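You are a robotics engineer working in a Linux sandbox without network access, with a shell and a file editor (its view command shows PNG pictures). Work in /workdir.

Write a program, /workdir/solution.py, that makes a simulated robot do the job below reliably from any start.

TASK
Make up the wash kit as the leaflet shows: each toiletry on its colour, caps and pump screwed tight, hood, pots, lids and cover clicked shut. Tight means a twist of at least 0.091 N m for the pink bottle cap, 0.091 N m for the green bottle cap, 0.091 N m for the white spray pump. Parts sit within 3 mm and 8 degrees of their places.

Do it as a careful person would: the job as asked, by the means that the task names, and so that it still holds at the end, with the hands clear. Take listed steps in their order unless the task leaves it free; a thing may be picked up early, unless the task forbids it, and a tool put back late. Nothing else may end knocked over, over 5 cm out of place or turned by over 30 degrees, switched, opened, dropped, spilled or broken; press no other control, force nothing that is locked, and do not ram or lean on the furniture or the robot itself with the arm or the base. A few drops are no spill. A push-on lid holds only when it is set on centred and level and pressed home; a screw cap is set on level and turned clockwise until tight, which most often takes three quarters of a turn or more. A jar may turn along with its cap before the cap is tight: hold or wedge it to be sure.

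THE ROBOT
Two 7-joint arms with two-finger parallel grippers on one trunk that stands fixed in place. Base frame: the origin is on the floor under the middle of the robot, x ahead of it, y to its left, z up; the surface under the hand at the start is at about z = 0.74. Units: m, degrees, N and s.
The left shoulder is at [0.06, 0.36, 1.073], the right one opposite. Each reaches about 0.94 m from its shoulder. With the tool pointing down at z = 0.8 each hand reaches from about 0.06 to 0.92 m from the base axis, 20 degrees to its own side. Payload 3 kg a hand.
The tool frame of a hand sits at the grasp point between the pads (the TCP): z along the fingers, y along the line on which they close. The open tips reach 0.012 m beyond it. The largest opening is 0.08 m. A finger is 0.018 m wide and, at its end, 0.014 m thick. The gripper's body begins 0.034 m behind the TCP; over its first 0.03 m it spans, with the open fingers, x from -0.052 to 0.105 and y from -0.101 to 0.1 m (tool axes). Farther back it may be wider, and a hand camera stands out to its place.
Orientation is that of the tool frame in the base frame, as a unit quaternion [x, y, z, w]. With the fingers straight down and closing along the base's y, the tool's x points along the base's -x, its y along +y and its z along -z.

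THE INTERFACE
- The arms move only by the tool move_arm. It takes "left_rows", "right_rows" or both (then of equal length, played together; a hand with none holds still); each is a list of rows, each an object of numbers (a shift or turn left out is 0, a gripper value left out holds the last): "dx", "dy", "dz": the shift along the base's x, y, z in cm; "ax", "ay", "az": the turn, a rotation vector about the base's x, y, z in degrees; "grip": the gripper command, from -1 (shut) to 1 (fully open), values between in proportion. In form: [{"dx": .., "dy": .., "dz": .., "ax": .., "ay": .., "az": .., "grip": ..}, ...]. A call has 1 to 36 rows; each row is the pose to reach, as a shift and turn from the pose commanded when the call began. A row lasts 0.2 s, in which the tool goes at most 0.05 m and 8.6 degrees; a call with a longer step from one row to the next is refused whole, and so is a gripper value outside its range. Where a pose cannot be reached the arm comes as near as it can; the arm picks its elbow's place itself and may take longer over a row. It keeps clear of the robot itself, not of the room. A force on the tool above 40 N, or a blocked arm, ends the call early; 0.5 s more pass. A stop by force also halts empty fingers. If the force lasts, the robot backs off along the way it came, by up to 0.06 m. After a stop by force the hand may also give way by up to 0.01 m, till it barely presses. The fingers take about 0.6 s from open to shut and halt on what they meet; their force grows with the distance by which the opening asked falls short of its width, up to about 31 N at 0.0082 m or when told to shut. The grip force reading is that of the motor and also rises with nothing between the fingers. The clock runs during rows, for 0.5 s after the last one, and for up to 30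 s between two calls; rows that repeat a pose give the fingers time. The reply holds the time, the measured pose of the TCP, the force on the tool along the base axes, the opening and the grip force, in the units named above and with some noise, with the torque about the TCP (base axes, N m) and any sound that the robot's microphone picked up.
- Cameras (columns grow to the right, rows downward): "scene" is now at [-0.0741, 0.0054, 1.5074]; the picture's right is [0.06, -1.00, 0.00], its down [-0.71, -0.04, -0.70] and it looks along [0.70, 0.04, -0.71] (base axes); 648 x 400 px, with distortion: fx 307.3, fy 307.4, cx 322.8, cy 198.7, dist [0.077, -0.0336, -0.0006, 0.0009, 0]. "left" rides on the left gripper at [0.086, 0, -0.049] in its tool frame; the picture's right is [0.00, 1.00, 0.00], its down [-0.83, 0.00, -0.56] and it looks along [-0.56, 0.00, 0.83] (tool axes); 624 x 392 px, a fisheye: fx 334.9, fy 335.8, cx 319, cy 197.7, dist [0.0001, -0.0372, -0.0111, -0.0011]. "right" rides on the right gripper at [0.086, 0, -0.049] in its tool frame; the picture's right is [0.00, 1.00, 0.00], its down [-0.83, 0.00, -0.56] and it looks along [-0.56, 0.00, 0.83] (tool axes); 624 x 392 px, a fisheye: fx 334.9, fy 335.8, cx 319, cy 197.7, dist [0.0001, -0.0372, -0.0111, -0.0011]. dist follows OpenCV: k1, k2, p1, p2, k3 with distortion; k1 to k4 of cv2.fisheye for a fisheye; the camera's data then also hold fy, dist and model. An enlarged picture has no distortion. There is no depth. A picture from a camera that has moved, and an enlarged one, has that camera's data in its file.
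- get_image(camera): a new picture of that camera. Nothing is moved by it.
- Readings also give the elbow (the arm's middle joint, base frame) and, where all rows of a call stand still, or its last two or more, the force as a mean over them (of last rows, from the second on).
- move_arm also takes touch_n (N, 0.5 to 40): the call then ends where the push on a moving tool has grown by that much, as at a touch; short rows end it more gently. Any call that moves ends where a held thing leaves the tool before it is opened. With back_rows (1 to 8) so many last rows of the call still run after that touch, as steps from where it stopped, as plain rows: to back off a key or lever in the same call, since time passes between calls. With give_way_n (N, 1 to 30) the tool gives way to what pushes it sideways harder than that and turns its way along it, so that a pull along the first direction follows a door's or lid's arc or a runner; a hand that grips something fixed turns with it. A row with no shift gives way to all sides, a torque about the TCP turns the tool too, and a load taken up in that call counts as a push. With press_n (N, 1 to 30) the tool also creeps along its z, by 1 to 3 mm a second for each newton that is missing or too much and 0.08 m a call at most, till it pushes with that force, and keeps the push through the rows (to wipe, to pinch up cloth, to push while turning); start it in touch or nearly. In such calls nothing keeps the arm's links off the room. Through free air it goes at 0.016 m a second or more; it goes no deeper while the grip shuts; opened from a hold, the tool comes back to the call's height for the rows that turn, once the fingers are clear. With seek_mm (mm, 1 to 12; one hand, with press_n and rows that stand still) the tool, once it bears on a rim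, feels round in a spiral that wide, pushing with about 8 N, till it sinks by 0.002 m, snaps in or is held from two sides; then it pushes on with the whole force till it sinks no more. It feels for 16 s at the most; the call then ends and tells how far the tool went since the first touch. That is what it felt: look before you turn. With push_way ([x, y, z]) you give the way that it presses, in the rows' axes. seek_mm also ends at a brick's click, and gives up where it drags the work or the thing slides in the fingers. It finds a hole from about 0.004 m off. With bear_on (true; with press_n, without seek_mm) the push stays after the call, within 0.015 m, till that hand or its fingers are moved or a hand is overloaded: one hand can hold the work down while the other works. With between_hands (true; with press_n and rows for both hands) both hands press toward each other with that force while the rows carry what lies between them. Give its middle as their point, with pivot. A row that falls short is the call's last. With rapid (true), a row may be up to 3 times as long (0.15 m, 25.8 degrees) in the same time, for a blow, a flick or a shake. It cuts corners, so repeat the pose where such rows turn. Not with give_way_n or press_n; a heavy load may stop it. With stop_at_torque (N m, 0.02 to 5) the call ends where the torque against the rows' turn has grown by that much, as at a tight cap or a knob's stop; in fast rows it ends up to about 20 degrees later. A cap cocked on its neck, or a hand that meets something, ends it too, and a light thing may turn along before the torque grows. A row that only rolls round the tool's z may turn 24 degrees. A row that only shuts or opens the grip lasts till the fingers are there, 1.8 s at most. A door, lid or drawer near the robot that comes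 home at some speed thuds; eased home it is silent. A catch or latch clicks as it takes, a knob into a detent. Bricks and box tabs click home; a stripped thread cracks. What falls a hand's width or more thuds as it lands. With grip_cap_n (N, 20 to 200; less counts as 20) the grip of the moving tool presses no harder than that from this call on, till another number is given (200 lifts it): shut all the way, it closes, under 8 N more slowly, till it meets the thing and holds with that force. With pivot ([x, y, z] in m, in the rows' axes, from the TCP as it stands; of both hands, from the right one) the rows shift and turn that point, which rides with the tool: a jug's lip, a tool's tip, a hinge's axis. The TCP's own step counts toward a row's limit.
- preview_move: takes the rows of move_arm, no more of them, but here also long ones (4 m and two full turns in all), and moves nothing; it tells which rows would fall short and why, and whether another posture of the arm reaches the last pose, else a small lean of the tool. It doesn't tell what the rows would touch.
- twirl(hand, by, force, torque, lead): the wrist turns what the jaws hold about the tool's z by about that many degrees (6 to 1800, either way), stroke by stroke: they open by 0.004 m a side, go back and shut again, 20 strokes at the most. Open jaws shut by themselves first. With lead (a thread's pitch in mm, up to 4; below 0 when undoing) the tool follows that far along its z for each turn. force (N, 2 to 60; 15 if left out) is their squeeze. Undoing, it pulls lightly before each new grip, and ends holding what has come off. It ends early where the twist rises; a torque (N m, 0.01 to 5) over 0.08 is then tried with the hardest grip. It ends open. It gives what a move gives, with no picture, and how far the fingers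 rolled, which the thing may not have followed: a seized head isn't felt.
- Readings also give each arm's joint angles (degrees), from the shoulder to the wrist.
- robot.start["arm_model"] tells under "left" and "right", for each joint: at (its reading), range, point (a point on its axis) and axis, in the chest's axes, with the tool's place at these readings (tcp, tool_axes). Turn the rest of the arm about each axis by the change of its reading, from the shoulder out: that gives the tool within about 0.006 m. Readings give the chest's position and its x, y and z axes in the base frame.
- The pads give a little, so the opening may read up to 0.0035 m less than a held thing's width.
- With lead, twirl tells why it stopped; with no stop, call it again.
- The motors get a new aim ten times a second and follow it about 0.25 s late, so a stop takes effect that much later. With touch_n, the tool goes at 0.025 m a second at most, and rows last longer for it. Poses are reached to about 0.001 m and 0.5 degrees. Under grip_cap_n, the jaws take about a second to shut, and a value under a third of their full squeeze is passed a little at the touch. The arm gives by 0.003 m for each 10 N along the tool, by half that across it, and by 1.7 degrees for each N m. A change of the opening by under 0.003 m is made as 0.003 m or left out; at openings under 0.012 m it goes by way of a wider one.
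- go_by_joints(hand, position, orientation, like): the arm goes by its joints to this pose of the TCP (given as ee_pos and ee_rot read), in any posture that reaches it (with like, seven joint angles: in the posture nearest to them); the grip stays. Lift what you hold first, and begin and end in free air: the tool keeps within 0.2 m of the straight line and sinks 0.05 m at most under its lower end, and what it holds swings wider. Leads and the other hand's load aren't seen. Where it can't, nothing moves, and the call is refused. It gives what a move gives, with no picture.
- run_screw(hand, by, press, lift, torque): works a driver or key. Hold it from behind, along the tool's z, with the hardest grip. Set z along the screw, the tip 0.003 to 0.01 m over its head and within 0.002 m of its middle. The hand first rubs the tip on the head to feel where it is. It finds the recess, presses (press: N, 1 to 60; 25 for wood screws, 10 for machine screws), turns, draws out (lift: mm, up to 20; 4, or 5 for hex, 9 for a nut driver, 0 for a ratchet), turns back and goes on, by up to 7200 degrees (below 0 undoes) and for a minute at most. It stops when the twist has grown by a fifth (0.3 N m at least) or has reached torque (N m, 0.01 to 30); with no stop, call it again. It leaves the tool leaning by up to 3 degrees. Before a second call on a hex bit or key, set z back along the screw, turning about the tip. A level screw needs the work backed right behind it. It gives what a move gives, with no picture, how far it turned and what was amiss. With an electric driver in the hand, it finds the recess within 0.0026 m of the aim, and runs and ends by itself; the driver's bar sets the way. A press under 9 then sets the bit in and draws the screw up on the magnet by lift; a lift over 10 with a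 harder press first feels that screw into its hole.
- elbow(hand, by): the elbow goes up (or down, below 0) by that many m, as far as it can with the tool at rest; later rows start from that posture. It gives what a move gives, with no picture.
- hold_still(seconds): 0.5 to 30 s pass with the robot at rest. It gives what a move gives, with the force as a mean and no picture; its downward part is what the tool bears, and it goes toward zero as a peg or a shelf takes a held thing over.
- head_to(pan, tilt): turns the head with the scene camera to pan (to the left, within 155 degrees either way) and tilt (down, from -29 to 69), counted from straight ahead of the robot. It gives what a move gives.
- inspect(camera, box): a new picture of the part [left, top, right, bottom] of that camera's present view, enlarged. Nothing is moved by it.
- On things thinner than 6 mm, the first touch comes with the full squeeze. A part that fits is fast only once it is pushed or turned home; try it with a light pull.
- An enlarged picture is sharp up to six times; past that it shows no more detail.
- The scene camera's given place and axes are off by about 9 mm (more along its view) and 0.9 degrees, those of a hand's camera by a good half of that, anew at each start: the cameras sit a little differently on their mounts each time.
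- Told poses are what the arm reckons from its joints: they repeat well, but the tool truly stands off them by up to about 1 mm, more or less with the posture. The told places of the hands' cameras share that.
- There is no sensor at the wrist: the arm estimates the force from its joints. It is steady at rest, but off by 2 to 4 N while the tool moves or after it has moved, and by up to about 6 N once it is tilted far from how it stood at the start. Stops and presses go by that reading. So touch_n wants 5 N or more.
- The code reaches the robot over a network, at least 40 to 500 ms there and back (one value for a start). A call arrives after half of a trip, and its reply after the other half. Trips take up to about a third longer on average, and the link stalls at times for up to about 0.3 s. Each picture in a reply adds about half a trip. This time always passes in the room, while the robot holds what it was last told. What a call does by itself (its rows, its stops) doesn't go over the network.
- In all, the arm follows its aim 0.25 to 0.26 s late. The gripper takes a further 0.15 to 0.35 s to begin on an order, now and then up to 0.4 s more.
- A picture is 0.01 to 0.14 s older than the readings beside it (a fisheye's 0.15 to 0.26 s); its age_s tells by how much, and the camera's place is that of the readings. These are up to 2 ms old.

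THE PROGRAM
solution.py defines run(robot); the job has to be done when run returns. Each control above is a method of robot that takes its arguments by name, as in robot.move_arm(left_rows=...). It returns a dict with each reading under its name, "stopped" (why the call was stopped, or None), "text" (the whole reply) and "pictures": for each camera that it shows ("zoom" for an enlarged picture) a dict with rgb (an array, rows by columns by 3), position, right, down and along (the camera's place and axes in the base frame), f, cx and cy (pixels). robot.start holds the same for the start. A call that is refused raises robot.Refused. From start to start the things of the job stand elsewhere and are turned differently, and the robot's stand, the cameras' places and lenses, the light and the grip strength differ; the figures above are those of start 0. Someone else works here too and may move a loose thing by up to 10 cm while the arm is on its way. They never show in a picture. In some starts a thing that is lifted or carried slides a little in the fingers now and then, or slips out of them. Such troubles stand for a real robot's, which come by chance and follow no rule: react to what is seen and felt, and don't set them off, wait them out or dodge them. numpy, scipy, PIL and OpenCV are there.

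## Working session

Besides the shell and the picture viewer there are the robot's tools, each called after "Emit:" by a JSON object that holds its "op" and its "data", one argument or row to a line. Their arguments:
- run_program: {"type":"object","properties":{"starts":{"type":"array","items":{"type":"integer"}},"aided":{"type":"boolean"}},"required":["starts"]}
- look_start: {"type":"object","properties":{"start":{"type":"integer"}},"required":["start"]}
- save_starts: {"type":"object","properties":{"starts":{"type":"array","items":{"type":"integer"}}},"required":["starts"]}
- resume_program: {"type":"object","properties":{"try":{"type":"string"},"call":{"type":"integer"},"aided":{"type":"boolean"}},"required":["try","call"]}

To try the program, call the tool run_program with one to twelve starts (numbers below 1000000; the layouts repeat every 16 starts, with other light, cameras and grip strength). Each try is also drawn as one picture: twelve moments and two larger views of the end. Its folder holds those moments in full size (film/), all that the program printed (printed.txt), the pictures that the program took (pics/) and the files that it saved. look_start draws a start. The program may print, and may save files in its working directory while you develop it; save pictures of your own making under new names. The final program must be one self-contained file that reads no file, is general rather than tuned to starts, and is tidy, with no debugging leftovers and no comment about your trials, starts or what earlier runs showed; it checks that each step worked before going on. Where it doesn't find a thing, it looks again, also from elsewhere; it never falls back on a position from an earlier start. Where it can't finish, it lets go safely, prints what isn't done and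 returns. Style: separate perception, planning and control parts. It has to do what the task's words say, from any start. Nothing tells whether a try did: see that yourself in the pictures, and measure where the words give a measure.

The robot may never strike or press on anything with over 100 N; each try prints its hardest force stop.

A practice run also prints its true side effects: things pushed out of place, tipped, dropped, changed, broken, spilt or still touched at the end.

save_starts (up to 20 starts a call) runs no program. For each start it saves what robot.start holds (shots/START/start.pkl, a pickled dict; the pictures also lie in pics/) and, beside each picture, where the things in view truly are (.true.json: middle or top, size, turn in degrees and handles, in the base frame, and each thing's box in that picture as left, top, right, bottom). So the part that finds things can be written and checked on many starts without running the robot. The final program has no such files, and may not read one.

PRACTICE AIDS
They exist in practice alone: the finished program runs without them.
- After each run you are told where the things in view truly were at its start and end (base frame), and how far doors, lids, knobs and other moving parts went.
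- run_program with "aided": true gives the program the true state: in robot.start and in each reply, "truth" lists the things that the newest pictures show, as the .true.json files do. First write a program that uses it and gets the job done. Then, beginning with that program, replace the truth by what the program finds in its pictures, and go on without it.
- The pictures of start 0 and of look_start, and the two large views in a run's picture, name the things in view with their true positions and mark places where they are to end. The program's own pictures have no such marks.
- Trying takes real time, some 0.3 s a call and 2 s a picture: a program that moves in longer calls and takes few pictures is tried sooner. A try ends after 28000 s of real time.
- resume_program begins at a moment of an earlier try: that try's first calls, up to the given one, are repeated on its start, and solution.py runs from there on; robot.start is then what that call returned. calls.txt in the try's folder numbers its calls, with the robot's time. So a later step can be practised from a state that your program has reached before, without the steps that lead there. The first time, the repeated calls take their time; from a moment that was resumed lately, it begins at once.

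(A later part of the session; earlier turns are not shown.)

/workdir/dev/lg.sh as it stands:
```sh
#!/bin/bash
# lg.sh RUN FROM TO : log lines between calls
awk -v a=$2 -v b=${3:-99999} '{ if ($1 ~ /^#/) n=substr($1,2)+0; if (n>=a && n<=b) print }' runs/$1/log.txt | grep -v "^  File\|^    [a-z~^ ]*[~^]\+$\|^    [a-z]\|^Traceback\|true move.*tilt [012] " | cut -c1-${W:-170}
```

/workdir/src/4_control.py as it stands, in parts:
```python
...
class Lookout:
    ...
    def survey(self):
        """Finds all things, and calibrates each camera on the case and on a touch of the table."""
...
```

Emit:
{"op": "run_program", "data": {
  "starts": [16,17,18,19,22,23,24,25,26,27,28,29],
  "aided": true
}}

```text
start 16: the program ran to its end; ended at 1886 s after 1615 calls; force stops 0; side effects: none; picture: runs/039_start16/film.png
truly, at the start (base frame, m): grey wash case middle [0.72, -0.003, 0.752], turned -55.0 degrees; long divider middle [0.888, 0.297, 0.757], turned -117.0 degrees; short divider middle [0.853, 0.316, 0.757], turned -117.0 degrees; short divider middle [0.817, 0.334, 0.757], turned -117.0 degrees; pink travel bottle middle [0.567, 0.065, 0.777], turned -73.0 degrees; white bottle nozzle middle [0.681, -0.214, 0.756], turned -85.0 degrees; green travel bottle middle [0.789, 0.15, 0.777], turned -55.0 degrees; white bottle nozzle middle [0.686, -0.272, 0.756], turned -85.0 degrees; blue spray bottle middle [0.665, 0.259, 0.777], turned -74.0 degrees; orange cream pot middle [0.679, 0.166, 0.753], turned -98.0 degrees; yellow soap holder middle [0.592, 0.154, 0.748], turned -71.0 degrees; small soap cake middle [0.564, 0.346, 0.75], turned -91.0 degrees; small black tube middle [0.552, 0.409, 0.784], turned -63.0 degrees; pink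 bottle cap middle [0.62, -0.215, 0.752], turned -86.0 degrees; green bottle cap middle [0.627, -0.144, 0.752], turned -59.0 degrees; white spray pump middle [0.693, -0.35, 0.795], turned -85.0 degrees
truly, at the end (base frame, m): grey wash case middle [0.673, 0.0, 0.752], turned -90.0 degrees; long divider middle [0.673, 0.001, 0.753], turned -91.0 degrees; short divider middle [0.673, 0.027, 0.753], turned 180.0 degrees; short divider middle [0.673, -0.026, 0.753], turned 0.0 degrees; pink travel bottle middle [0.701, 0.053, 0.781], turned -91.0 degrees; white bottle nozzle middle [0.701, 0.053, 0.819], turned -78.0 degrees; green travel bottle middle [0.701, 0.0, 0.781], turned -92.0 degrees; white bottle nozzle middle [0.701, -0.001, 0.819], turned -113.0 degrees; blue spray bottle middle [0.7, -0.054, 0.781], turned -91.0 degrees; orange cream pot middle [0.65, 0.058, 0.757], turned 82.0 degrees; yellow soap holder middle [0.646, 0.001, 0.752], turned 0.0 degrees; small soap cake middle [0.646, 0.003, 0.758], turned 87.0 degrees; small black tube middle [0.646, -0.054, 0.788], turned -90.0 degrees; pink bottle cap middle [0.701, 0.053, 0.819], turned -73.0 degrees; green bottle cap middle [0.701, 0.0, 0.819], turned -49.0 degrees; white spray pump middle [0.7, -0.054, 0.796], turned -64.0 degrees
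FAILED step 20 ['soap lid'] RecursionError: maximum recursion depth exceeded
amiss ['soap'] left ['soap lid', 'pot lid', 'cover']

start 17: the program ran to its end; ended at 1453 s after 850 calls; force stops 0; side effects: none; picture: runs/039_start17/film.png
truly, at the start (base frame, m): grey wash case middle [0.697, -0.019, 0.752], turned -86.0 degrees; long divider middle [0.896, 0.296, 0.757], turned -93.0 degrees; short divider middle [0.856, 0.298, 0.757], turned -93.0 degrees; short divider middle [0.816, 0.3, 0.757], turned -93.0 degrees; pink travel bottle middle [0.802, 0.049, 0.777], turned -90.0 degrees; white bottle nozzle middle [0.677, -0.212, 0.756], turned -84.0 degrees; green travel bottle middle [0.831, 0.147, 0.777], turned -74.0 degrees; white bottle nozzle middle [0.684, -0.269, 0.756], turned -84.0 degrees; blue spray bottle middle [0.726, 0.236, 0.777], turned -83.0 degrees; orange cream pot middle [0.636, 0.144, 0.753], turned -81.0 degrees; yellow soap holder middle [0.558, 0.181, 0.748], turned -90.0 degrees; small soap cake middle [0.67, 0.232, 0.75], turned -96.0 degrees; small black tube middle [0.715, 0.45, 0.784], turned -74.0 degrees; pink bottle cap middle [0.585, -0.107, 0.752], turned -128.0 degrees; green bottle cap middle [0.566, -0.177, 0.752], turned -75.0 degrees; white spray pump middle [0.692, -0.347, 0.795], turned -84.0 degrees
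truly, at the end (base frame, m): grey wash case middle [0.678, 0.002, 0.752], turned -91.0 degrees; long divider middle [0.678, 0.002, 0.753], turned -91.0 degrees; short divider middle [0.678, 0.029, 0.753], turned -1.0 degrees; short divider middle [0.678, -0.025, 0.753], turned -1.0 degrees; pink travel bottle middle [0.706, 0.056, 0.781], turned -92.0 degrees; white bottle nozzle middle [0.706, 0.056, 0.819], turned -69.0 degrees; green travel bottle middle [0.705, 0.002, 0.781], turned -89.0 degrees; white bottle nozzle middle [0.705, 0.002, 0.819], turned -10.0 degrees; blue spray bottle middle [0.703, -0.052, 0.781], turned -89.0 degrees; orange cream pot middle [0.651, 0.056, 0.757], turned 10.0 degrees; yellow soap holder middle [0.652, 0.004, 0.752], turned -1.0 degrees; small soap cake middle [0.651, 0.004, 0.758], turned 91.0 degrees; small black tube middle [0.65, -0.052, 0.788], turned -91.0 degrees; pink bottle cap middle [0.706, 0.056, 0.819], turned -131.0 degrees; green bottle cap middle [0.705, 0.002, 0.819], turned -60.0 degrees; white spray pump middle [0.703, -0.052, 0.797], turned -57.0 degrees
amiss [] left []

start 18: the program ran to its end; ended at 1197 s after 724 calls; force stops 0; side effects: none; picture: runs/039_start18/film.png
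truly, at the start (base frame, m): grey wash case middle [0.689, 0.006, 0.752], turned -99.0 degrees; long divider middle [0.852, 0.287, 0.757], turned -94.0 degrees; short divider middle [0.812, 0.29, 0.757], turned -94.0 degrees; short divider middle [0.772, 0.293, 0.757], turned -94.0 degrees; pink travel bottle middle [0.728, 0.141, 0.777], turned -83.0 degrees; white bottle nozzle middle [0.722, -0.203, 0.756], turned -105.0 degrees; green travel bottle middle [0.676, 0.212, 0.777], turned -51.0 degrees; white bottle nozzle middle [0.707, -0.259, 0.756], turned -105.0 degrees; blue spray bottle middle [0.679, 0.327, 0.777], turned -93.0 degrees; orange cream pot middle [0.573, 0.167, 0.753], turned -96.0 degrees; yellow soap holder middle [0.573, 0.247, 0.748], turned -81.0 degrees; small soap cake middle [0.601, 0.347, 0.75], turned -92.0 degrees; small black tube middle [0.603, 0.417, 0.784], turned -91.0 degrees; pink bottle cap middle [0.553, -0.208, 0.752], turned -61.0 degrees; green bottle cap middle [0.611, -0.168, 0.752], turned -57.0 degrees; white spray pump middle [0.686, -0.335, 0.795], turned -105.0 degrees
truly, at the end (base frame, m): grey wash case middle [0.673, 0.004, 0.752], turned -91.0 degrees; long divider middle [0.673, 0.004, 0.753], turned -91.0 degrees; short divider middle [0.673, 0.031, 0.753], turned -1.0 degrees; short divider middle [0.672, -0.023, 0.753], turned -1.0 degrees; pink travel bottle middle [0.701, 0.057, 0.781], turned -91.0 degrees; white bottle nozzle middle [0.701, 0.057, 0.819], turned -93.0 degrees; green travel bottle middle [0.7, 0.004, 0.781], turned -92.0 degrees; white bottle nozzle middle [0.7, 0.004, 0.819], turned -111.0 degrees; blue spray bottle middle [0.699, -0.049, 0.781], turned -91.0 degrees; orange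 cream pot middle [0.646, 0.059, 0.757], turned 23.0 degrees; yellow soap holder middle [0.645, 0.004, 0.752], turned -91.0 degrees; small soap cake middle [0.644, 0.005, 0.758], turned 3.0 degrees; small black tube middle [0.646, -0.05, 0.788], turned -92.0 degrees; pink bottle cap middle [0.701, 0.057, 0.819], turned -47.0 degrees; green bottle cap middle [0.7, 0.004, 0.819], turned -47.0 degrees; white spray pump middle [0.699, -0.049, 0.796], turned -76.0 degrees
amiss [] left []

start 19: the program ran to its end; ended at 338 s after 163 calls; force stops 0; side effects: none; picture: runs/039_start19/film.png
truly, at the start (base frame, m): grey wash case middle [0.706, -0.019, 0.752], turned -95.0 degrees; long divider middle [0.852, 0.275, 0.757], turned -85.0 degrees; short divider middle [0.812, 0.271, 0.757], turned -85.0 degrees; short divider middle [0.772, 0.267, 0.757], turned -85.0 degrees; pink travel bottle middle [0.825, 0.11, 0.777], turned -104.0 degrees; white bottle nozzle middle [0.711, -0.228, 0.756], turned -99.0 degrees; green travel bottle middle [0.702, 0.155, 0.777], turned -119.0 degrees; white bottle nozzle middle [0.702, -0.286, 0.756], turned -99.0 degrees; blue spray bottle middle [0.684, 0.319, 0.777], turned -84.0 degrees; orange cream pot middle [0.579, 0.126, 0.753], turned -107.0 degrees; yellow soap holder middle [0.693, 0.244, 0.748], turned -106.0 degrees; small soap cake middle [0.601, 0.325, 0.75], turned -108.0 degrees; small black tube middle [0.571, 0.391, 0.784], turned -86.0 degrees; pink bottle cap middle [0.704, -0.159, 0.752], turned -87.0 degrees; green bottle cap middle [0.634, -0.142, 0.752], turned -81.0 degrees; white spray pump middle [0.69, -0.363, 0.795], turned -99.0 degrees
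truly, at the end (base frame, m): grey wash case middle [0.67, 0.0, 0.752], turned -90.0 degrees; long divider middle [0.842, 0.273, 0.757], turned -85.0 degrees; short divider middle [0.803, 0.27, 0.757], turned -85.0 degrees; short divider middle [0.762, 0.266, 0.757], turned -85.0 degrees; pink travel bottle middle [0.78, 0.481, 0.778], turned -104.0 degrees; white bottle nozzle middle [0.711, -0.228, 0.756], turned -99.0 degrees; green travel bottle middle [0.775, 0.089, 0.778], turned -106.0 degrees; white bottle nozzle middle [0.702, -0.286, 0.756], turned -99.0 degrees; blue spray bottle middle [0.68, 0.321, 0.778], turned -84.0 degrees; orange cream pot middle [0.579, 0.126, 0.753], turned -107.0 degrees; yellow soap holder middle [0.62, 0.221, 0.748], turned 73.0 degrees; small soap cake middle [0.601, 0.325, 0.75], turned -108.0 degrees; small black tube middle [0.571, 0.391, 0.784], turned -86.0 degrees; pink bottle cap middle [0.704, -0.159, 0.752], turned -87.0 degrees; green bottle cap middle [0.634, -0.142, 0.752], turned -81.0 degrees; white spray pump middle [0.69, -0.363, 0.795], turned -99.0 degrees
FAILED step 2 ['long divider'] <run_path>.Blocked: there is no way to take the long divider
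amiss [] left ['long divider', 'first short divider', 'second short divider', 'pink bottle', 'green bottle', 'blue bottle', 'first nozzle', 'second nozzle', 'pump', 'pink cap', 'green cap', 'hood', 'soap holder', 'orange pot', 'tube', 'soap', 'purple pot', 'soap lid', 'pot lid', 'cover']

start 22: the program ran to its end; ended at 311 s after 149 calls; force stops 0; side effects: none; picture: runs/039_start22/film.png
truly, at the start (base frame, m): grey wash case middle [0.756, -0.02, 0.752], turned -72.0 degrees; long divider middle [0.864, 0.257, 0.757], turned -92.0 degrees; short divider middle [0.824, 0.258, 0.757], turned -92.0 degrees; short divider middle [0.784, 0.259, 0.757], turned -92.0 degrees; pink travel bottle middle [0.696, 0.131, 0.777], turned -94.0 degrees; white bottle nozzle middle [0.692, -0.228, 0.756], turned -93.0 degrees; green travel bottle middle [0.69, 0.219, 0.777], turned -82.0 degrees; white bottle nozzle middle [0.688, -0.286, 0.756], turned -93.0 degrees; blue spray bottle middle [0.667, 0.313, 0.777], turned -66.0 degrees; orange cream pot middle [0.563, 0.069, 0.753], turned -84.0 degrees; yellow soap holder middle [0.553, 0.258, 0.748], turned -88.0 degrees; small soap cake middle [0.559, 0.352, 0.75], turned -96.0 degrees; small black tube middle [0.614, 0.399, 0.784], turned -71.0 degrees; pink bottle cap middle [0.559, -0.218, 0.752], turned -129.0 degrees; green bottle cap middle [0.631, -0.158, 0.752], turned -99.0 degrees; white spray pump middle [0.684, -0.364, 0.795], turned -93.0 degrees
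truly, at the end (base frame, m): grey wash case middle [0.671, 0.0, 0.752], turned -90.0 degrees; long divider middle [0.671, 0.0, 0.754], turned -90.0 degrees; short divider middle [0.795, 0.258, 0.758], turned -92.0 degrees; short divider middle [0.756, 0.26, 0.757], turned -92.0 degrees; pink travel bottle middle [0.696, 0.131, 0.777], turned -94.0 degrees; white bottle nozzle middle [0.692, -0.228, 0.756], turned -93.0 degrees; green travel bottle middle [0.69, 0.219, 0.777], turned -82.0 degrees; white bottle nozzle middle [0.688, -0.286, 0.756], turned -93.0 degrees; blue spray bottle middle [0.667, 0.313, 0.777], turned -66.0 degrees; orange cream pot middle [0.563, 0.069, 0.753], turned -84.0 degrees; yellow soap holder middle [0.553, 0.258, 0.748], turned -88.0 degrees; small soap cake middle [0.559, 0.352, 0.75], turned -96.0 degrees; small black tube middle [0.614, 0.399, 0.784], turned -71.0 degrees; pink bottle cap middle [0.559, -0.218, 0.752], turned -129.0 degrees; green bottle cap middle [0.631, -0.158, 0.752], turned -99.0 degrees; white spray pump middle [0.684, -0.364, 0.795], turned -93.0 degrees
FAILED step 3 ['first short divider'] <run_path>.Missing: the first short divider is not where it was
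amiss [] left ['first short divider', 'second short divider', 'pink bottle', 'green bottle', 'blue bottle', 'first nozzle', 'second nozzle', 'pump', 'pink cap', 'green cap', 'hood', 'soap holder', 'orange pot', 'tube', 'soap', 'purple pot', 'soap lid', 'pot lid', 'cover']

start 23: the program ran to its end; ended at 533 s after 328 calls; force stops 0; side effects: none; picture: runs/039_start23/film.png
truly, at the start (base frame, m): grey wash case middle [0.696, 0.001, 0.752], turned -109.0 degrees; long divider middle [0.885, 0.318, 0.757], turned -101.0 degrees; short divider middle [0.845, 0.325, 0.757], turned -101.0 degrees; short divider middle [0.806, 0.332, 0.757], turned -101.0 degrees; pink travel bottle middle [0.686, 0.164, 0.777], turned -79.0 degrees; white bottle nozzle middle [0.733, -0.159, 0.756], turned -105.0 degrees; green travel bottle middle [0.714, 0.246, 0.777], turned -102.0 degrees; white bottle nozzle middle [0.718, -0.215, 0.756], turned -105.0 degrees; blue spray bottle middle [0.673, 0.31, 0.777], turned -103.0 degrees; orange cream pot middle [0.569, 0.103, 0.753], turned -102.0 degrees; yellow soap holder middle [0.59, 0.214, 0.748], turned -93.0 degrees; small soap cake middle [0.579, 0.324, 0.75], turned -85.0 degrees; small black tube middle [0.642, 0.459, 0.784], turned -90.0 degrees; pink bottle cap middle [0.596, -0.227, 0.752], turned -55.0 degrees; green bottle cap middle [0.616, -0.16, 0.752], turned -88.0 degrees; white spray pump middle [0.697, -0.29, 0.795], turned -105.0 degrees
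truly, at the end (base frame, m): grey wash case middle [0.672, -0.001, 0.752], turned -90.0 degrees; long divider middle [0.671, -0.001, 0.753], turned -90.0 degrees; short divider middle [0.671, 0.026, 0.753], turned 0.0 degrees; short divider middle [0.671, -0.028, 0.753], turned 0.0 degrees; pink travel bottle middle [0.697, 0.052, 0.781], turned -90.0 degrees; white bottle nozzle middle [0.697, 0.052, 0.819], turned -118.0 degrees; green travel bottle middle [0.698, -0.001, 0.781], turned -91.0 degrees; white bottle nozzle middle [0.698, -0.001, 0.819], turned -106.0 degrees; blue spray bottle middle [0.697, -0.055, 0.781], turned -88.0 degrees; orange cream pot middle [0.569, 0.103, 0.753], turned -102.0 degrees; yellow soap holder middle [0.59, 0.214, 0.748], turned -93.0 degrees; small soap cake middle [0.579, 0.324, 0.75], turned -85.0 degrees; small black tube middle [0.642, 0.459, 0.784], turned -90.0 degrees; pink bottle cap middle [0.596, -0.227, 0.752], turned -55.0 degrees; green bottle cap middle [0.616, -0.16, 0.752], turned -88.0 degrees; white spray pump middle [0.819, -0.088, 0.762], turned 34.0 degrees
FAILED step 11 ['pump'] <run_path>.Missing: the pump is not where it was
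amiss [] left ['pump', 'pink cap', 'green cap', 'hood', 'soap holder', 'orange pot', 'tube', 'soap', 'purple pot', 'soap lid', 'pot lid', 'cover']

start 24: the program ran to its end; ended at 2064 s after 1623 calls; force stops 0; side effects: none; picture: runs/039_start24/film.png
truly, at the start (base frame, m): grey wash case middle [0.698, 0.003, 0.752], turned -103.0 degrees; long divider middle [0.902, 0.158, 0.757], turned -89.0 degrees; short divider middle [0.862, 0.157, 0.757], turned -89.0 degrees; short divider middle [0.822, 0.157, 0.757], turned -89.0 degrees; pink travel bottle middle [0.576, 0.06, 0.777], turned -56.0 degrees; white bottle nozzle middle [0.677, -0.235, 0.756], turned -93.0 degrees; green travel bottle middle [0.743, 0.202, 0.777], turned -92.0 degrees; white bottle nozzle middle [0.675, -0.293, 0.756], turned -93.0 degrees; blue spray bottle middle [0.689, 0.329, 0.777], turned -103.0 degrees; orange cream pot middle [0.622, 0.168, 0.753], turned -86.0 degrees; yellow soap holder middle [0.592, 0.262, 0.748], turned -54.0 degrees; small soap cake middle [0.696, 0.27, 0.75], turned -100.0 degrees; small black tube middle [0.569, 0.416, 0.784], turned -97.0 degrees; pink bottle cap middle [0.651, -0.135, 0.752], turned -73.0 degrees; green bottle cap middle [0.564, -0.044, 0.752], turned -59.0 degrees; white spray pump middle [0.671, -0.37, 0.795], turned -93.0 degrees
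truly, at the end (base frame, m): grey wash case middle [0.653, 0.002, 0.752], turned -83.0 degrees; long divider middle [0.653, 0.002, 0.753], turned -84.0 degrees; short divider middle [0.649, 0.029, 0.753], turned 7.0 degrees; short divider middle [0.655, -0.025, 0.753], turned 7.0 degrees; pink travel bottle middle [0.673, 0.058, 0.781], turned -85.0 degrees; white bottle nozzle middle [0.673, 0.058, 0.819], turned -74.0 degrees; green travel bottle middle [0.68, 0.004, 0.781], turned -84.0 degrees; white bottle nozzle middle [0.68, 0.004, 0.819], turned -22.0 degrees; blue spray bottle middle [0.686, -0.048, 0.781], turned -83.0 degrees; orange cream pot middle [0.622, 0.056, 0.757], turned 101.0 degrees; yellow soap holder middle [0.627, 0.0, 0.752], turned -173.0 degrees; small soap cake middle [0.627, 0.0, 0.758], turned 91.0 degrees; small black tube middle [0.633, -0.055, 0.788], turned -83.0 degrees; pink bottle cap middle [0.673, 0.058, 0.819], turned -55.0 degrees; green bottle cap middle [0.68, 0.004, 0.819], turned -55.0 degrees; white spray pump middle [0.686, -0.048, 0.796], turned -70.0 degrees
FAILED step 20 ['soap lid'] RecursionError: maximum recursion depth exceeded
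amiss ['soap'] left ['soap lid', 'pot lid', 'cover']

start 25: the program ran to its end; ended at 404 s after 220 calls; force stops 0; side effects: none; picture: runs/039_start25/film.png
truly, at the start (base frame, m): grey wash case middle [0.775, -0.003, 0.752], turned -63.0 degrees; long divider middle [0.838, 0.251, 0.757], turned -85.0 degrees; short divider middle [0.798, 0.248, 0.757], turned -85.0 degrees; short divider middle [0.758, 0.245, 0.757], turned -85.0 degrees; pink travel bottle middle [0.584, 0.042, 0.777], turned -77.0 degrees; white bottle nozzle middle [0.731, -0.268, 0.756], turned -92.0 degrees; green travel bottle middle [0.671, 0.179, 0.777], turned -94.0 degrees; white bottle nozzle middle [0.729, -0.326, 0.756], turned -92.0 degrees; blue spray bottle middle [0.683, 0.268, 0.777], turned -72.0 degrees; orange cream pot middle [0.586, 0.127, 0.753], turned -118.0 degrees; yellow soap holder middle [0.592, 0.217, 0.748], turned -93.0 degrees; small soap cake middle [0.581, 0.309, 0.75], turned -71.0 degrees; small black tube middle [0.611, 0.451, 0.784], turned -84.0 degrees; pink bottle cap middle [0.671, -0.153, 0.752], turned -119.0 degrees; green bottle cap middle [0.573, -0.15, 0.752], turned -69.0 degrees; white spray pump middle [0.726, -0.404, 0.795], turned -92.0 degrees
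truly, at the end (base frame, m): grey wash case middle [0.673, -0.001, 0.752], turned -97.0 degrees; long divider middle [0.674, -0.001, 0.753], turned -97.0 degrees; short divider middle [0.676, 0.026, 0.753], turned 173.0 degrees; short divider middle [0.67, -0.028, 0.753], turned -7.0 degrees; pink travel bottle middle [0.706, 0.05, 0.781], turned -96.0 degrees; white bottle nozzle middle [0.731, -0.268, 0.756], turned -92.0 degrees; green travel bottle middle [0.7, -0.004, 0.781], turned -96.0 degrees; white bottle nozzle middle [0.729, -0.326, 0.756], turned -92.0 degrees; blue spray bottle middle [0.694, -0.057, 0.781], turned -95.0 degrees; orange cream pot middle [0.586, 0.127, 0.753], turned -118.0 degrees; yellow soap holder middle [0.592, 0.217, 0.748], turned -93.0 degrees; small soap cake middle [0.581, 0.309, 0.75], turned -71.0 degrees; small black tube middle [0.611, 0.451, 0.784], turned -84.0 degrees; pink bottle cap middle [0.671, -0.153, 0.752], turned -119.0 degrees; green bottle cap middle [0.573, -0.15, 0.752], turned -69.0 degrees; white spray pump middle [0.726, -0.404, 0.795], turned -92.0 degrees
FAILED step 9 ['first nozzle'] <run_path>.Blocked: there is no way to take the first nozzle
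amiss [] left ['first nozzle', 'second nozzle', 'pump', 'pink cap', 'green cap', 'hood', 'soap holder', 'orange pot', 'tube', 'soap', 'purple pot', 'soap lid', 'pot lid', 'cover']

start 26: the program ran to its end; ended at 1337 s after 850 calls; force stops 0; side effects: none; picture: runs/039_start26/film.png
truly, at the start (base frame, m): grey wash case middle [0.737, -0.017, 0.752], turned -88.0 degrees; long divider middle [0.856, 0.237, 0.757], turned -93.0 degrees; short divider middle [0.816, 0.239, 0.757], turned -93.0 degrees; short divider middle [0.776, 0.242, 0.757], turned -93.0 degrees; pink travel bottle middle [0.612, 0.064, 0.777], turned -83.0 degrees; white bottle nozzle middle [0.668, -0.233, 0.756], turned -83.0 degrees; green travel bottle middle [0.69, 0.209, 0.777], turned -94.0 degrees; white bottle nozzle middle [0.675, -0.291, 0.756], turned -83.0 degrees; blue spray bottle middle [0.69, 0.308, 0.777], turned -60.0 degrees; orange cream pot middle [0.622, 0.14, 0.753], turned -80.0 degrees; yellow soap holder middle [0.596, 0.253, 0.748], turned -95.0 degrees; small soap cake middle [0.612, 0.312, 0.75], turned -88.0 degrees; small black tube middle [0.65, 0.461, 0.784], turned -79.0 degrees; pink bottle cap middle [0.65, -0.145, 0.752], turned -52.0 degrees; green bottle cap middle [0.591, -0.045, 0.752], turned -90.0 degrees; white spray pump middle [0.684, -0.368, 0.795], turned -83.0 degrees
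truly, at the end (base frame, m): grey wash case middle [0.668, 0.006, 0.752], turned -84.0 degrees; long divider middle [0.668, 0.006, 0.753], turned -84.0 degrees; short divider middle [0.665, 0.032, 0.753], turned 6.0 degrees; short divider middle [0.671, -0.021, 0.753], turned 6.0 degrees; pink travel bottle middle [0.689, 0.063, 0.781], turned -85.0 degrees; white bottle nozzle middle [0.689, 0.063, 0.819], turned -65.0 degrees; green travel bottle middle [0.695, 0.009, 0.781], turned -84.0 degrees; white bottle nozzle middle [0.694, 0.009, 0.819], turned -10.0 degrees; blue spray bottle middle [0.701, -0.044, 0.781], turned -83.0 degrees; orange cream pot middle [0.635, 0.056, 0.757], turned 105.0 degrees; yellow soap holder middle [0.64, 0.002, 0.752], turned -174.0 degrees; small soap cake middle [0.641, 0.002, 0.758], turned 97.0 degrees; small black tube middle [0.647, -0.052, 0.788], turned -84.0 degrees; pink bottle cap middle [0.689, 0.063, 0.819], turned -33.0 degrees; green bottle cap middle [0.695, 0.009, 0.819], turned -85.0 degrees; white spray pump middle [0.701, -0.044, 0.796], turned -69.0 degrees
amiss [] left []

start 27: the program ran to its end; ended at 34 s after 17 calls; force stops 1, the hardest at 47 N; side effects: none; picture: runs/039_start27/film.png
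truly, at the start (base frame, m): grey wash case middle [0.721, 0.02, 0.752], turned -91.0 degrees; long divider middle [0.92, 0.285, 0.757], turned -111.0 degrees; short divider middle [0.882, 0.299, 0.757], turned -111.0 degrees; short divider middle [0.845, 0.313, 0.757], turned -111.0 degrees; pink travel bottle middle [0.587, 0.058, 0.777], turned -77.0 degrees; white bottle nozzle middle [0.691, -0.146, 0.756], turned -92.0 degrees; green travel bottle middle [0.664, 0.173, 0.777], turned -100.0 degrees; white bottle nozzle middle [0.689, -0.204, 0.756], turned -92.0 degrees; blue spray bottle middle [0.706, 0.293, 0.777], turned -103.0 degrees; orange cream pot middle [0.584, 0.161, 0.753], turned -92.0 degrees; yellow soap holder middle [0.569, 0.25, 0.748], turned -87.0 degrees; small soap cake middle [0.588, 0.322, 0.75], turned -134.0 degrees; small black tube middle [0.612, 0.416, 0.784], turned -50.0 degrees; pink bottle cap middle [0.56, -0.252, 0.752], turned -128.0 degrees; green bottle cap middle [0.617, -0.132, 0.752], turned -55.0 degrees; white spray pump middle [0.686, -0.282, 0.795], turned -92.0 degrees
truly, at the end (base frame, m): grey wash case middle [0.721, 0.02, 0.752], turned -91.0 degrees; long divider middle [0.92, 0.285, 0.757], turned -111.0 degrees; short divider middle [0.882, 0.299, 0.757], turned -111.0 degrees; short divider middle [0.845, 0.313, 0.757], turned -111.0 degrees; pink travel bottle middle [0.587, 0.058, 0.777], turned -77.0 degrees; white bottle nozzle middle [0.691, -0.146, 0.756], turned -92.0 degrees; green travel bottle middle [0.664, 0.173, 0.777], turned -100.0 degrees; white bottle nozzle middle [0.689, -0.204, 0.756], turned -92.0 degrees; blue spray bottle middle [0.706, 0.293, 0.777], turned -103.0 degrees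; orange cream pot middle [0.584, 0.161, 0.753], turned -92.0 degrees; yellow soap holder middle [0.569, 0.25, 0.748], turned -87.0 degrees; small soap cake middle [0.588, 0.322, 0.75], turned -134.0 degrees; small black tube middle [0.612, 0.416, 0.784], turned -50.0 degrees; pink bottle cap middle [0.56, -0.252, 0.752], turned -128.0 degrees; green bottle cap middle [0.617, -0.132, 0.752], turned -55.0 degrees; white spray pump middle [0.686, -0.282, 0.795], turned -92.0 degrees
FAILED step 0 [] <run_path>.Trouble: the right hand was stopped: stopped in row 9 (left hand): the force on the tool passed its limit at 47 N (the readings are from af
amiss [] left ['long divider', 'first short divider', 'second short divider', 'pink bottle', 'green bottle', 'blue bottle', 'first nozzle', 'second nozzle', 'pump', 'pink cap', 'green cap', 'hood', 'soap holder', 'orange pot', 'tube', 'soap', 'purple pot', 'soap lid', 'pot lid', 'cover']

start 28: the program ran to its end; ended at 1985 s after 1599 calls; force stops 0; side effects: none; picture: runs/039_start28/film.png
truly, at the start (base frame, m): grey wash case middle [0.737, -0.024, 0.752], turned -102.0 degrees; long divider middle [0.85, 0.205, 0.757], turned -82.0 degrees; short divider middle [0.81, 0.199, 0.757], turned -82.0 degrees; short divider middle [0.77, 0.193, 0.757], turned -82.0 degrees; pink travel bottle middle [0.572, 0.029, 0.777], turned -89.0 degrees; white bottle nozzle middle [0.69, -0.268, 0.756], turned -89.0 degrees; green travel bottle middle [0.674, 0.231, 0.777], turned -97.0 degrees; white bottle nozzle middle [0.692, -0.326, 0.756], turned -89.0 degrees; blue spray bottle middle [0.771, 0.358, 0.777], turned -64.0 degrees; orange cream pot middle [0.595, 0.148, 0.753], turned -62.0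 degrees; yellow soap holder middle [0.601, 0.235, 0.748], turned -79.0 degrees; small soap cake middle [0.658, 0.305, 0.75], turned -127.0 degrees; small black tube middle [0.618, 0.455, 0.784], turned -86.0 degrees; pink bottle cap middle [0.55, -0.14, 0.752], turned -109.0 degrees; green bottle cap middle [0.625, -0.143, 0.752], turned -82.0 degrees; white spray pump middle [0.693, -0.404, 0.795], turned -89.0 degrees
truly, at the end (base frame, m): grey wash case middle [0.672, 0.001, 0.752], turned -90.0 degrees; long divider middle [0.672, 0.001, 0.753], turned -90.0 degrees; short divider middle [0.671, 0.028, 0.753], turned 0.0 degrees; short divider middle [0.672, -0.026, 0.753], turned 0.0 degrees; pink travel bottle middle [0.7, 0.055, 0.781], turned -91.0 degrees; white bottle nozzle middle [0.7, 0.055, 0.819], turned -61.0 degrees; green travel bottle middle [0.7, 0.001, 0.781], turned -90.0 degrees; white bottle nozzle middle [0.7, 0.001, 0.819], turned -18.0 degrees; blue spray bottle middle [0.699, -0.053, 0.781], turned -90.0 degrees; orange cream pot middle [0.648, 0.058, 0.757], turned 60.0 degrees; yellow soap holder middle [0.646, 0.0, 0.752], turned -89.0 degrees; small soap cake middle [0.645, 0.002, 0.758], turned 90.0 degrees; small black tube middle [0.645, -0.053, 0.788], turned -90.0 degrees; pink bottle cap middle [0.7, 0.055, 0.819], turned -109.0 degrees; green bottle cap middle [0.7, 0.001, 0.819], turned -68.0 degrees; white spray pump middle [0.699, -0.053, 0.796], turned -59.0 degrees
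FAILED step 20 ['soap lid'] RecursionError: maximum recursion depth exceeded
amiss ['long divider'] left ['soap lid', 'pot lid', 'cover']

start 29: the program ran to its end; ended at 499 s after 338 calls; force stops 0; side effects: none; picture: runs/039_start29/film.png
truly, at the start (base frame, m): grey wash case middle [0.742, -0.008, 0.752], turned -109.0 degrees; long divider middle [0.843, 0.259, 0.757], turned -85.0 degrees; short divider middle [0.803, 0.255, 0.757], turned -85.0 degrees; short divider middle [0.763, 0.251, 0.757], turned -85.0 degrees; pink travel bottle middle [0.66, 0.147, 0.777], turned -94.0 degrees; white bottle nozzle middle [0.699, -0.215, 0.756], turned -96.0 degrees; green travel bottle middle [0.698, 0.224, 0.777], turned -100.0 degrees; white bottle nozzle middle [0.693, -0.273, 0.756], turned -96.0 degrees; blue spray bottle middle [0.673, 0.286, 0.777], turned -91.0 degrees; orange cream pot middle [0.598, 0.158, 0.753], turned -88.0 degrees; yellow soap holder middle [0.572, 0.24, 0.748], turned -81.0 degrees; small soap cake middle [0.574, 0.327, 0.75], turned -97.0 degrees; small black tube middle [0.628, 0.438, 0.784], turned -45.0 degrees; pink bottle cap middle [0.603, -0.248, 0.752], turned -118.0 degrees; green bottle cap middle [0.581, -0.15, 0.752], turned -99.0 degrees; white spray pump middle [0.685, -0.35, 0.795], turned -96.0 degrees
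truly, at the end (base frame, m): grey wash case middle [0.671, 0.0, 0.752], turned -90.0 degrees; long divider middle [0.671, 0.0, 0.753], turned -90.0 degrees; short divider middle [0.671, 0.027, 0.753], turned 0.0 degrees; short divider middle [0.671, -0.027, 0.753], turned 0.0 degrees; pink travel bottle middle [0.698, 0.053, 0.781], turned -91.0 degrees; white bottle nozzle middle [0.698, 0.053, 0.819], turned -72.0 degrees; green travel bottle middle [0.698, 0.0, 0.781], turned -90.0 degrees; white bottle nozzle middle [0.693, -0.273, 0.756], turned -96.0 degrees; blue spray bottle middle [0.698, -0.054, 0.781], turned -92.0 degrees; orange cream pot middle [0.598, 0.158, 0.753], turned -88.0 degrees; yellow soap holder middle [0.572, 0.24, 0.748], turned -81.0 degrees; small soap cake middle [0.574, 0.327, 0.75], turned -97.0 degrees; small black tube middle [0.628, 0.438, 0.784], turned -45.0 degrees; pink bottle cap middle [0.591, -0.23, 0.752], turned -118.0 degrees; green bottle cap middle [0.581, -0.15, 0.752], turned -99.0 degrees; white spray pump middle [0.685, -0.35, 0.795], turned -96.0 degrees
FAILED step 10 ['second nozzle'] <run_path>.Blocked: there is no way to take the second nozzle
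amiss [] left ['second nozzle', 'pump', 'pink cap', 'green cap', 'hood', 'soap holder', 'orange pot', 'tube', 'soap', 'purple pot', 'soap lid', 'pot lid', 'cover']
```

```bash
cd /workdir
for s in 16 24 28; do echo "--- $s"; grep -n "CHECK soap\|CHECK purple\|CHECK tube\|CHECK orange" runs/039_start$s/log.txt | cut -d' ' -f4- | tr '\n' ';'; echo; awk '/step 19 done/{f=1} f' runs/039_start$s/log.txt | grep -v "^  File\|^    " | head -9 | cut -c1-200; done; echo; W=260 dev/lg.sh 039_start27 0 | tail -5; tail -4 runs/039_start27/calls.txt
```

```text
--- 16
CHECK soap holder [0.5 -0.6] 0.93;CHECK orange pot [0.6 -0.5] 0.00;CHECK tube [0.9 0.3] 1.29;CHECK soap [-2.5 1.6] -3.15;CHECK purple pot [3.3 -4.2] 0.00;CHECK purple pot [0.3 0.0] 0.00;
== step 19 done; resume ck20 at call 623; t 1069 cpu 4
#626   saw case (673.2 0.3 739.4 y-90.6) 1.00 moved [0.7 0.2 0.1] -0.24 ERR [0.2 0.3] -1
#628   saw soap lid (864.1 -40.4 738.9 y-80.4) 1.00 moved [0.0 -0.4 -0.4] 0.35
#633 TROUBLE there is no way to take the soap lid | w48.0 f[-0.6 -0.8 1.0] 
#635   saw soap lid (864.4 -40.4 739.3 y-80.5) 1.00 moved [0.3 -0.0 -0.0] -0.04
#635 TROUBLE there is no way to take the soap lid | w48.0 f[-0.5 -0.8 1.1] 
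#637   saw soap lid (864.4 -40.0 739.3 y-80.5) 1.00 moved [-0.0 0.4 -0.0] -0.03
#637 TROUBLE there is no way to take the soap lid | w48.0 f[-0.9 -0.5 1.1] 
#639   saw soap lid (864.3 -40.0 739.3 y-80.5) 1.00 moved [-0.1 -0.0 -0.0] 0.02
--- 24
CHECK soap holder [0.2 -0.1] 0.21;CHECK orange pot [0.2 -0.3] 0.00;CHECK tube [0.1 0.7] 1.30;CHECK soap [-1.5 2.8] -4.76;CHECK purple pot [2.5 -3.6] 0.00;CHECK purple pot [-0.0 -0.1] 0.00;
== step 19 done; resume ck20 at call 636; t 1108 cpu 4
#639   saw case (652.1 1.4 739.3 y-83.2) 1.00 moved [-1.1 -0.1 -0.1] 0.08 ERR [-0.9 -0.6] -0
#641   saw soap lid (840.0 -166.1 739.5 y-116.3) 1.00 moved [0.1 0.2 0.1] 0.20
#641 TROUBLE there is no way to take the soap lid | w30.8 f[-0.4 1.1 1.7] 
#643   saw soap lid (839.9 -166.0 739.6 y-116.3) 1.00 moved [-0.0 0.1 0.2] -0.02
#643 TROUBLE there is no way to take the soap lid | w30.8 f[0.6 1.1 1.9] 
#645   saw soap lid (839.9 -166.0 739.5 y-116.3) 1.00 moved [-0.0 -0.0 0.1] -0.03
#645 TROUBLE there is no way to take the soap lid | w30.8 f[0.7 1.2 2.0] 
#647   saw soap lid (839.9 -166.1 739.5 y-116.3) 1.00 moved [-0.0 -0.1 0.1] 0.03
--- 28
CHECK soap holder [1.1 0.5] 0.72;CHECK orange pot [0.7 1.0] 0.00;CHECK tube [0.1 0.3] 1.16;CHECK soap [-1.7 1.3] 0.05;CHECK purple pot [3.1 -3.2] 0.00;CHECK purple pot [-0.0 0.0] 0.00;
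== step 19 done; resume ck20 at call 612; t 1086 cpu 4
#615   saw case (671.9 1.0 739.5 y-89.8) 1.00 moved [-0.9 -0.7 0.1] -0.02 ERR [-0.1 -0.0] 0
#617   saw soap lid (854.7 -134.2 739.6 y-84.9) 1.00 moved [-0.6 0.4 0.2] 0.22
#617 TROUBLE there is no way to take the soap lid | w50.2 f[-1.0 0.2 0.7] 
#619   saw soap lid (854.6 -134.2 739.5 y-84.9) 1.00 moved [-0.1 0.1 0.1] -0.01
#619 TROUBLE there is no way to take the soap lid | w50.2 f[-0.9 0.2 0.5] 
#621   saw soap lid (854.9 -134.1 739.5 y-84.9) 1.00 moved [0.2 0.0 0.1] -0.03
#621 TROUBLE there is no way to take the soap lid | w50.2 f[-0.5 0.3 0.2] 
#623   saw soap lid (854.7 -134.2 739.6 y-84.8) 1.00 moved [-0.2 -0.1 0.2] 0.13

      stopped #15 stopped in row 9 (left hand): the force on the tool passed its limit at 47 N (the readings are from after the stop); the commanded pose is now the mea
<run_path>.Trouble: the right hand was stopped: stopped in row 9 (left hand): the force on the tool passed its limit at 47 N (the readings are from after the stop); the commanded pose is now the measured one

14 23.8 s inspect
15 26.9 s move_arm
16 28.9 s move_arm
17 33.4 s move_arm
```

```bash
cd /workdir; echo 19; W=230 dev/lg.sh 039_start19 60 | grep -v "saw\|in hand\|carried\|over\|lowered\|took" | head -24; echo 25; W=230 dev/lg.sh 039_start25 205 | head -12; echo 29; W=200 dev/lg.sh 039_start29 225 | grep -v "saw\|in hand\|carried\|over\|lowered\|took" | head -12
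```

```text
19
#62   plan case left 0.62 take [-95.3 -0.0 0.0] put [-90.0 -0.0 0.0] at [0.0 -53.5 29.0] drop 0.00
#72   plan second short divider left 0.77 take [-84.5 -0.0 0.0] put [-84.5 -0.0 0.0] at [0.0 0.0 21.0] drop 0.00
== step 1 done; resume ck02 at call 79; t 197 cpu 1
#83 TROUBLE there is no way to take the long divider | w10.4 f[0.0 1.7 -1.0] 
#86   plan soap holder left 5.25 take [-106.5 -15.0 0.0] put [73.5 -15.0 0.0] at [-0.3 0.0 24.9] drop 0
#104 TROUBLE there is no way to take the long divider | w47.9 f[-0.1 0.7 -0.7] 
#107   plan pink bottle left 1.14 take [-15.0 15.0 0.0] put [-15.0 15.0 0.0] at [0.1 0.3 78.4] drop 0
#122 TROUBLE there is no way to take the long divider | w27.4 f[0.6 -1.0 -0.1] 
#125   plan blue bottle left 0.04 take [0.0 -0.0 0.0] put [0.0 -0.0 0.0] at [0.0 0.0 76.5] drop 0
#142 TROUBLE there is no way to take the long divider | w27.4 f[0.6 0.5 0.6] 
#145   plan blue bottle left 0.04 take [0.0 -0.0 0.0] put [0.0 -0.0 0.0] at [0.0 0.0 76.5] drop 0
#161 TROUBLE there is no way to take the long divider | w27.4 f[-0.1 0.0 -0.3] 
<run_path>.Blocked: there is no way to take the long divider

25
#205   saw pink bottle (704.8 50.1 743.4 y-96.8) 0.92 moved [0.1 -0.1 0.1] 0.00 ERR [-1.2 0.1] -1
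#207   saw first nozzle (729.6 -268.0 747.5 y-92.0) 1.00 moved [0.0 0.1 0.2] 0.00 ERR [-1.4 0.0] 
      preview #208 right hand would fall short: row 4, 5, 6, 7 (row 4: joint 7 at its end (1 is at the shoulder); short by 0.001 m and 19.0 degrees; another posture of the arm reaches the last pose)
#208 TROUBLE there is no way to take the first nozzle | w0.0 f[0.9 0.0 -0.4] 
#210   saw pink bottle (705.0 50.2 743.4 y-96.8) 0.92 moved [0.3 0.1 0.1] 0.00 ERR [-1.0 0.2] -1
#212   saw first nozzle (729.5 -268.1 747.5 y-92.0) 1.00 moved [-0.1 -0.1 0.2] 0.00 ERR [-1.5 -0.1] 
      preview #213 right hand would fall short: row 4, 5, 6, 7 (row 4: joint 7 at its end (1 is at the shoulder); short by 0.001 m and 20.0 degrees; another posture of the arm reaches the last pose)
#213 TROUBLE there is no way to take the first nozzle | w0.0 f[0.4 -1.5 -0.7] 
#215   saw pink bottle (705.0 50.1 743.4 y-96.8) 0.92 moved [-0.0 -0.1 0.1] 0.00 ERR [-1.0 0.1] -1
#217   saw first nozzle (729.7 -268.2 747.5 y-92.0) 1.00 moved [0.2 -0.1 0.2] 0.00 ERR [-1.3 -0.2] 
      preview #218 right hand would fall short: row 4, 5, 6, 7 (row 4: joint 7 at its end (1 is at the shoulder); short by 0.001 m and 20.0 degrees; another posture of the arm reaches the last pose)
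#218 TROUBLE there is no way to take the first nozzle | w0.0 f[0.1 1.0 -0.5] 
29
#227   CHECK blue bottle [-0.1 -0.6] -0.00
== step 8 done; resume ck09 at call 227; t 364 cpu 1
#233   plan first nozzle right 0.04 take [8.8 -0.0 0.0] put [29.8 -0.0 0.0] at [0.0 0.0 20.0] drop 0.00
      TRUE SLIDE first nozzle [0.2 -0.4 -0.8] tilt 5
#245   pressed 8 [-0.3 0.6 0.2] j[-20  57  12] m[670  48  55] | w18.7 f[-0.4 2.7 7.6] 
#250   CHECK first nozzle [0.2 0.0] 0.00
== step 9 done; resume ck10 at call 250; t 395 cpu 1
#254 TROUBLE there is no way to take the second nozzle | w26.8 f[-0.8 0.0 2.3] 
#257   plan pink cap right 0.24 take [15.0 -0.0 0.0] put [15.0 -0.0 0.0] at [0.0 0.0 19.0] drop 0
#274 TROUBLE there is no way to take the second nozzle | w34.6 f[-2.0 0.5 0.8] 
#277   plan pink cap right 0.29 take [15.0 -0.0 0.0] put [15.0 -0.0 0.0] at [0.0 0.0 19.0] drop 0
#294 TROUBLE there is no way to take the second nozzle | w34.6 f[-1.6 1.4 -0.4] 
```

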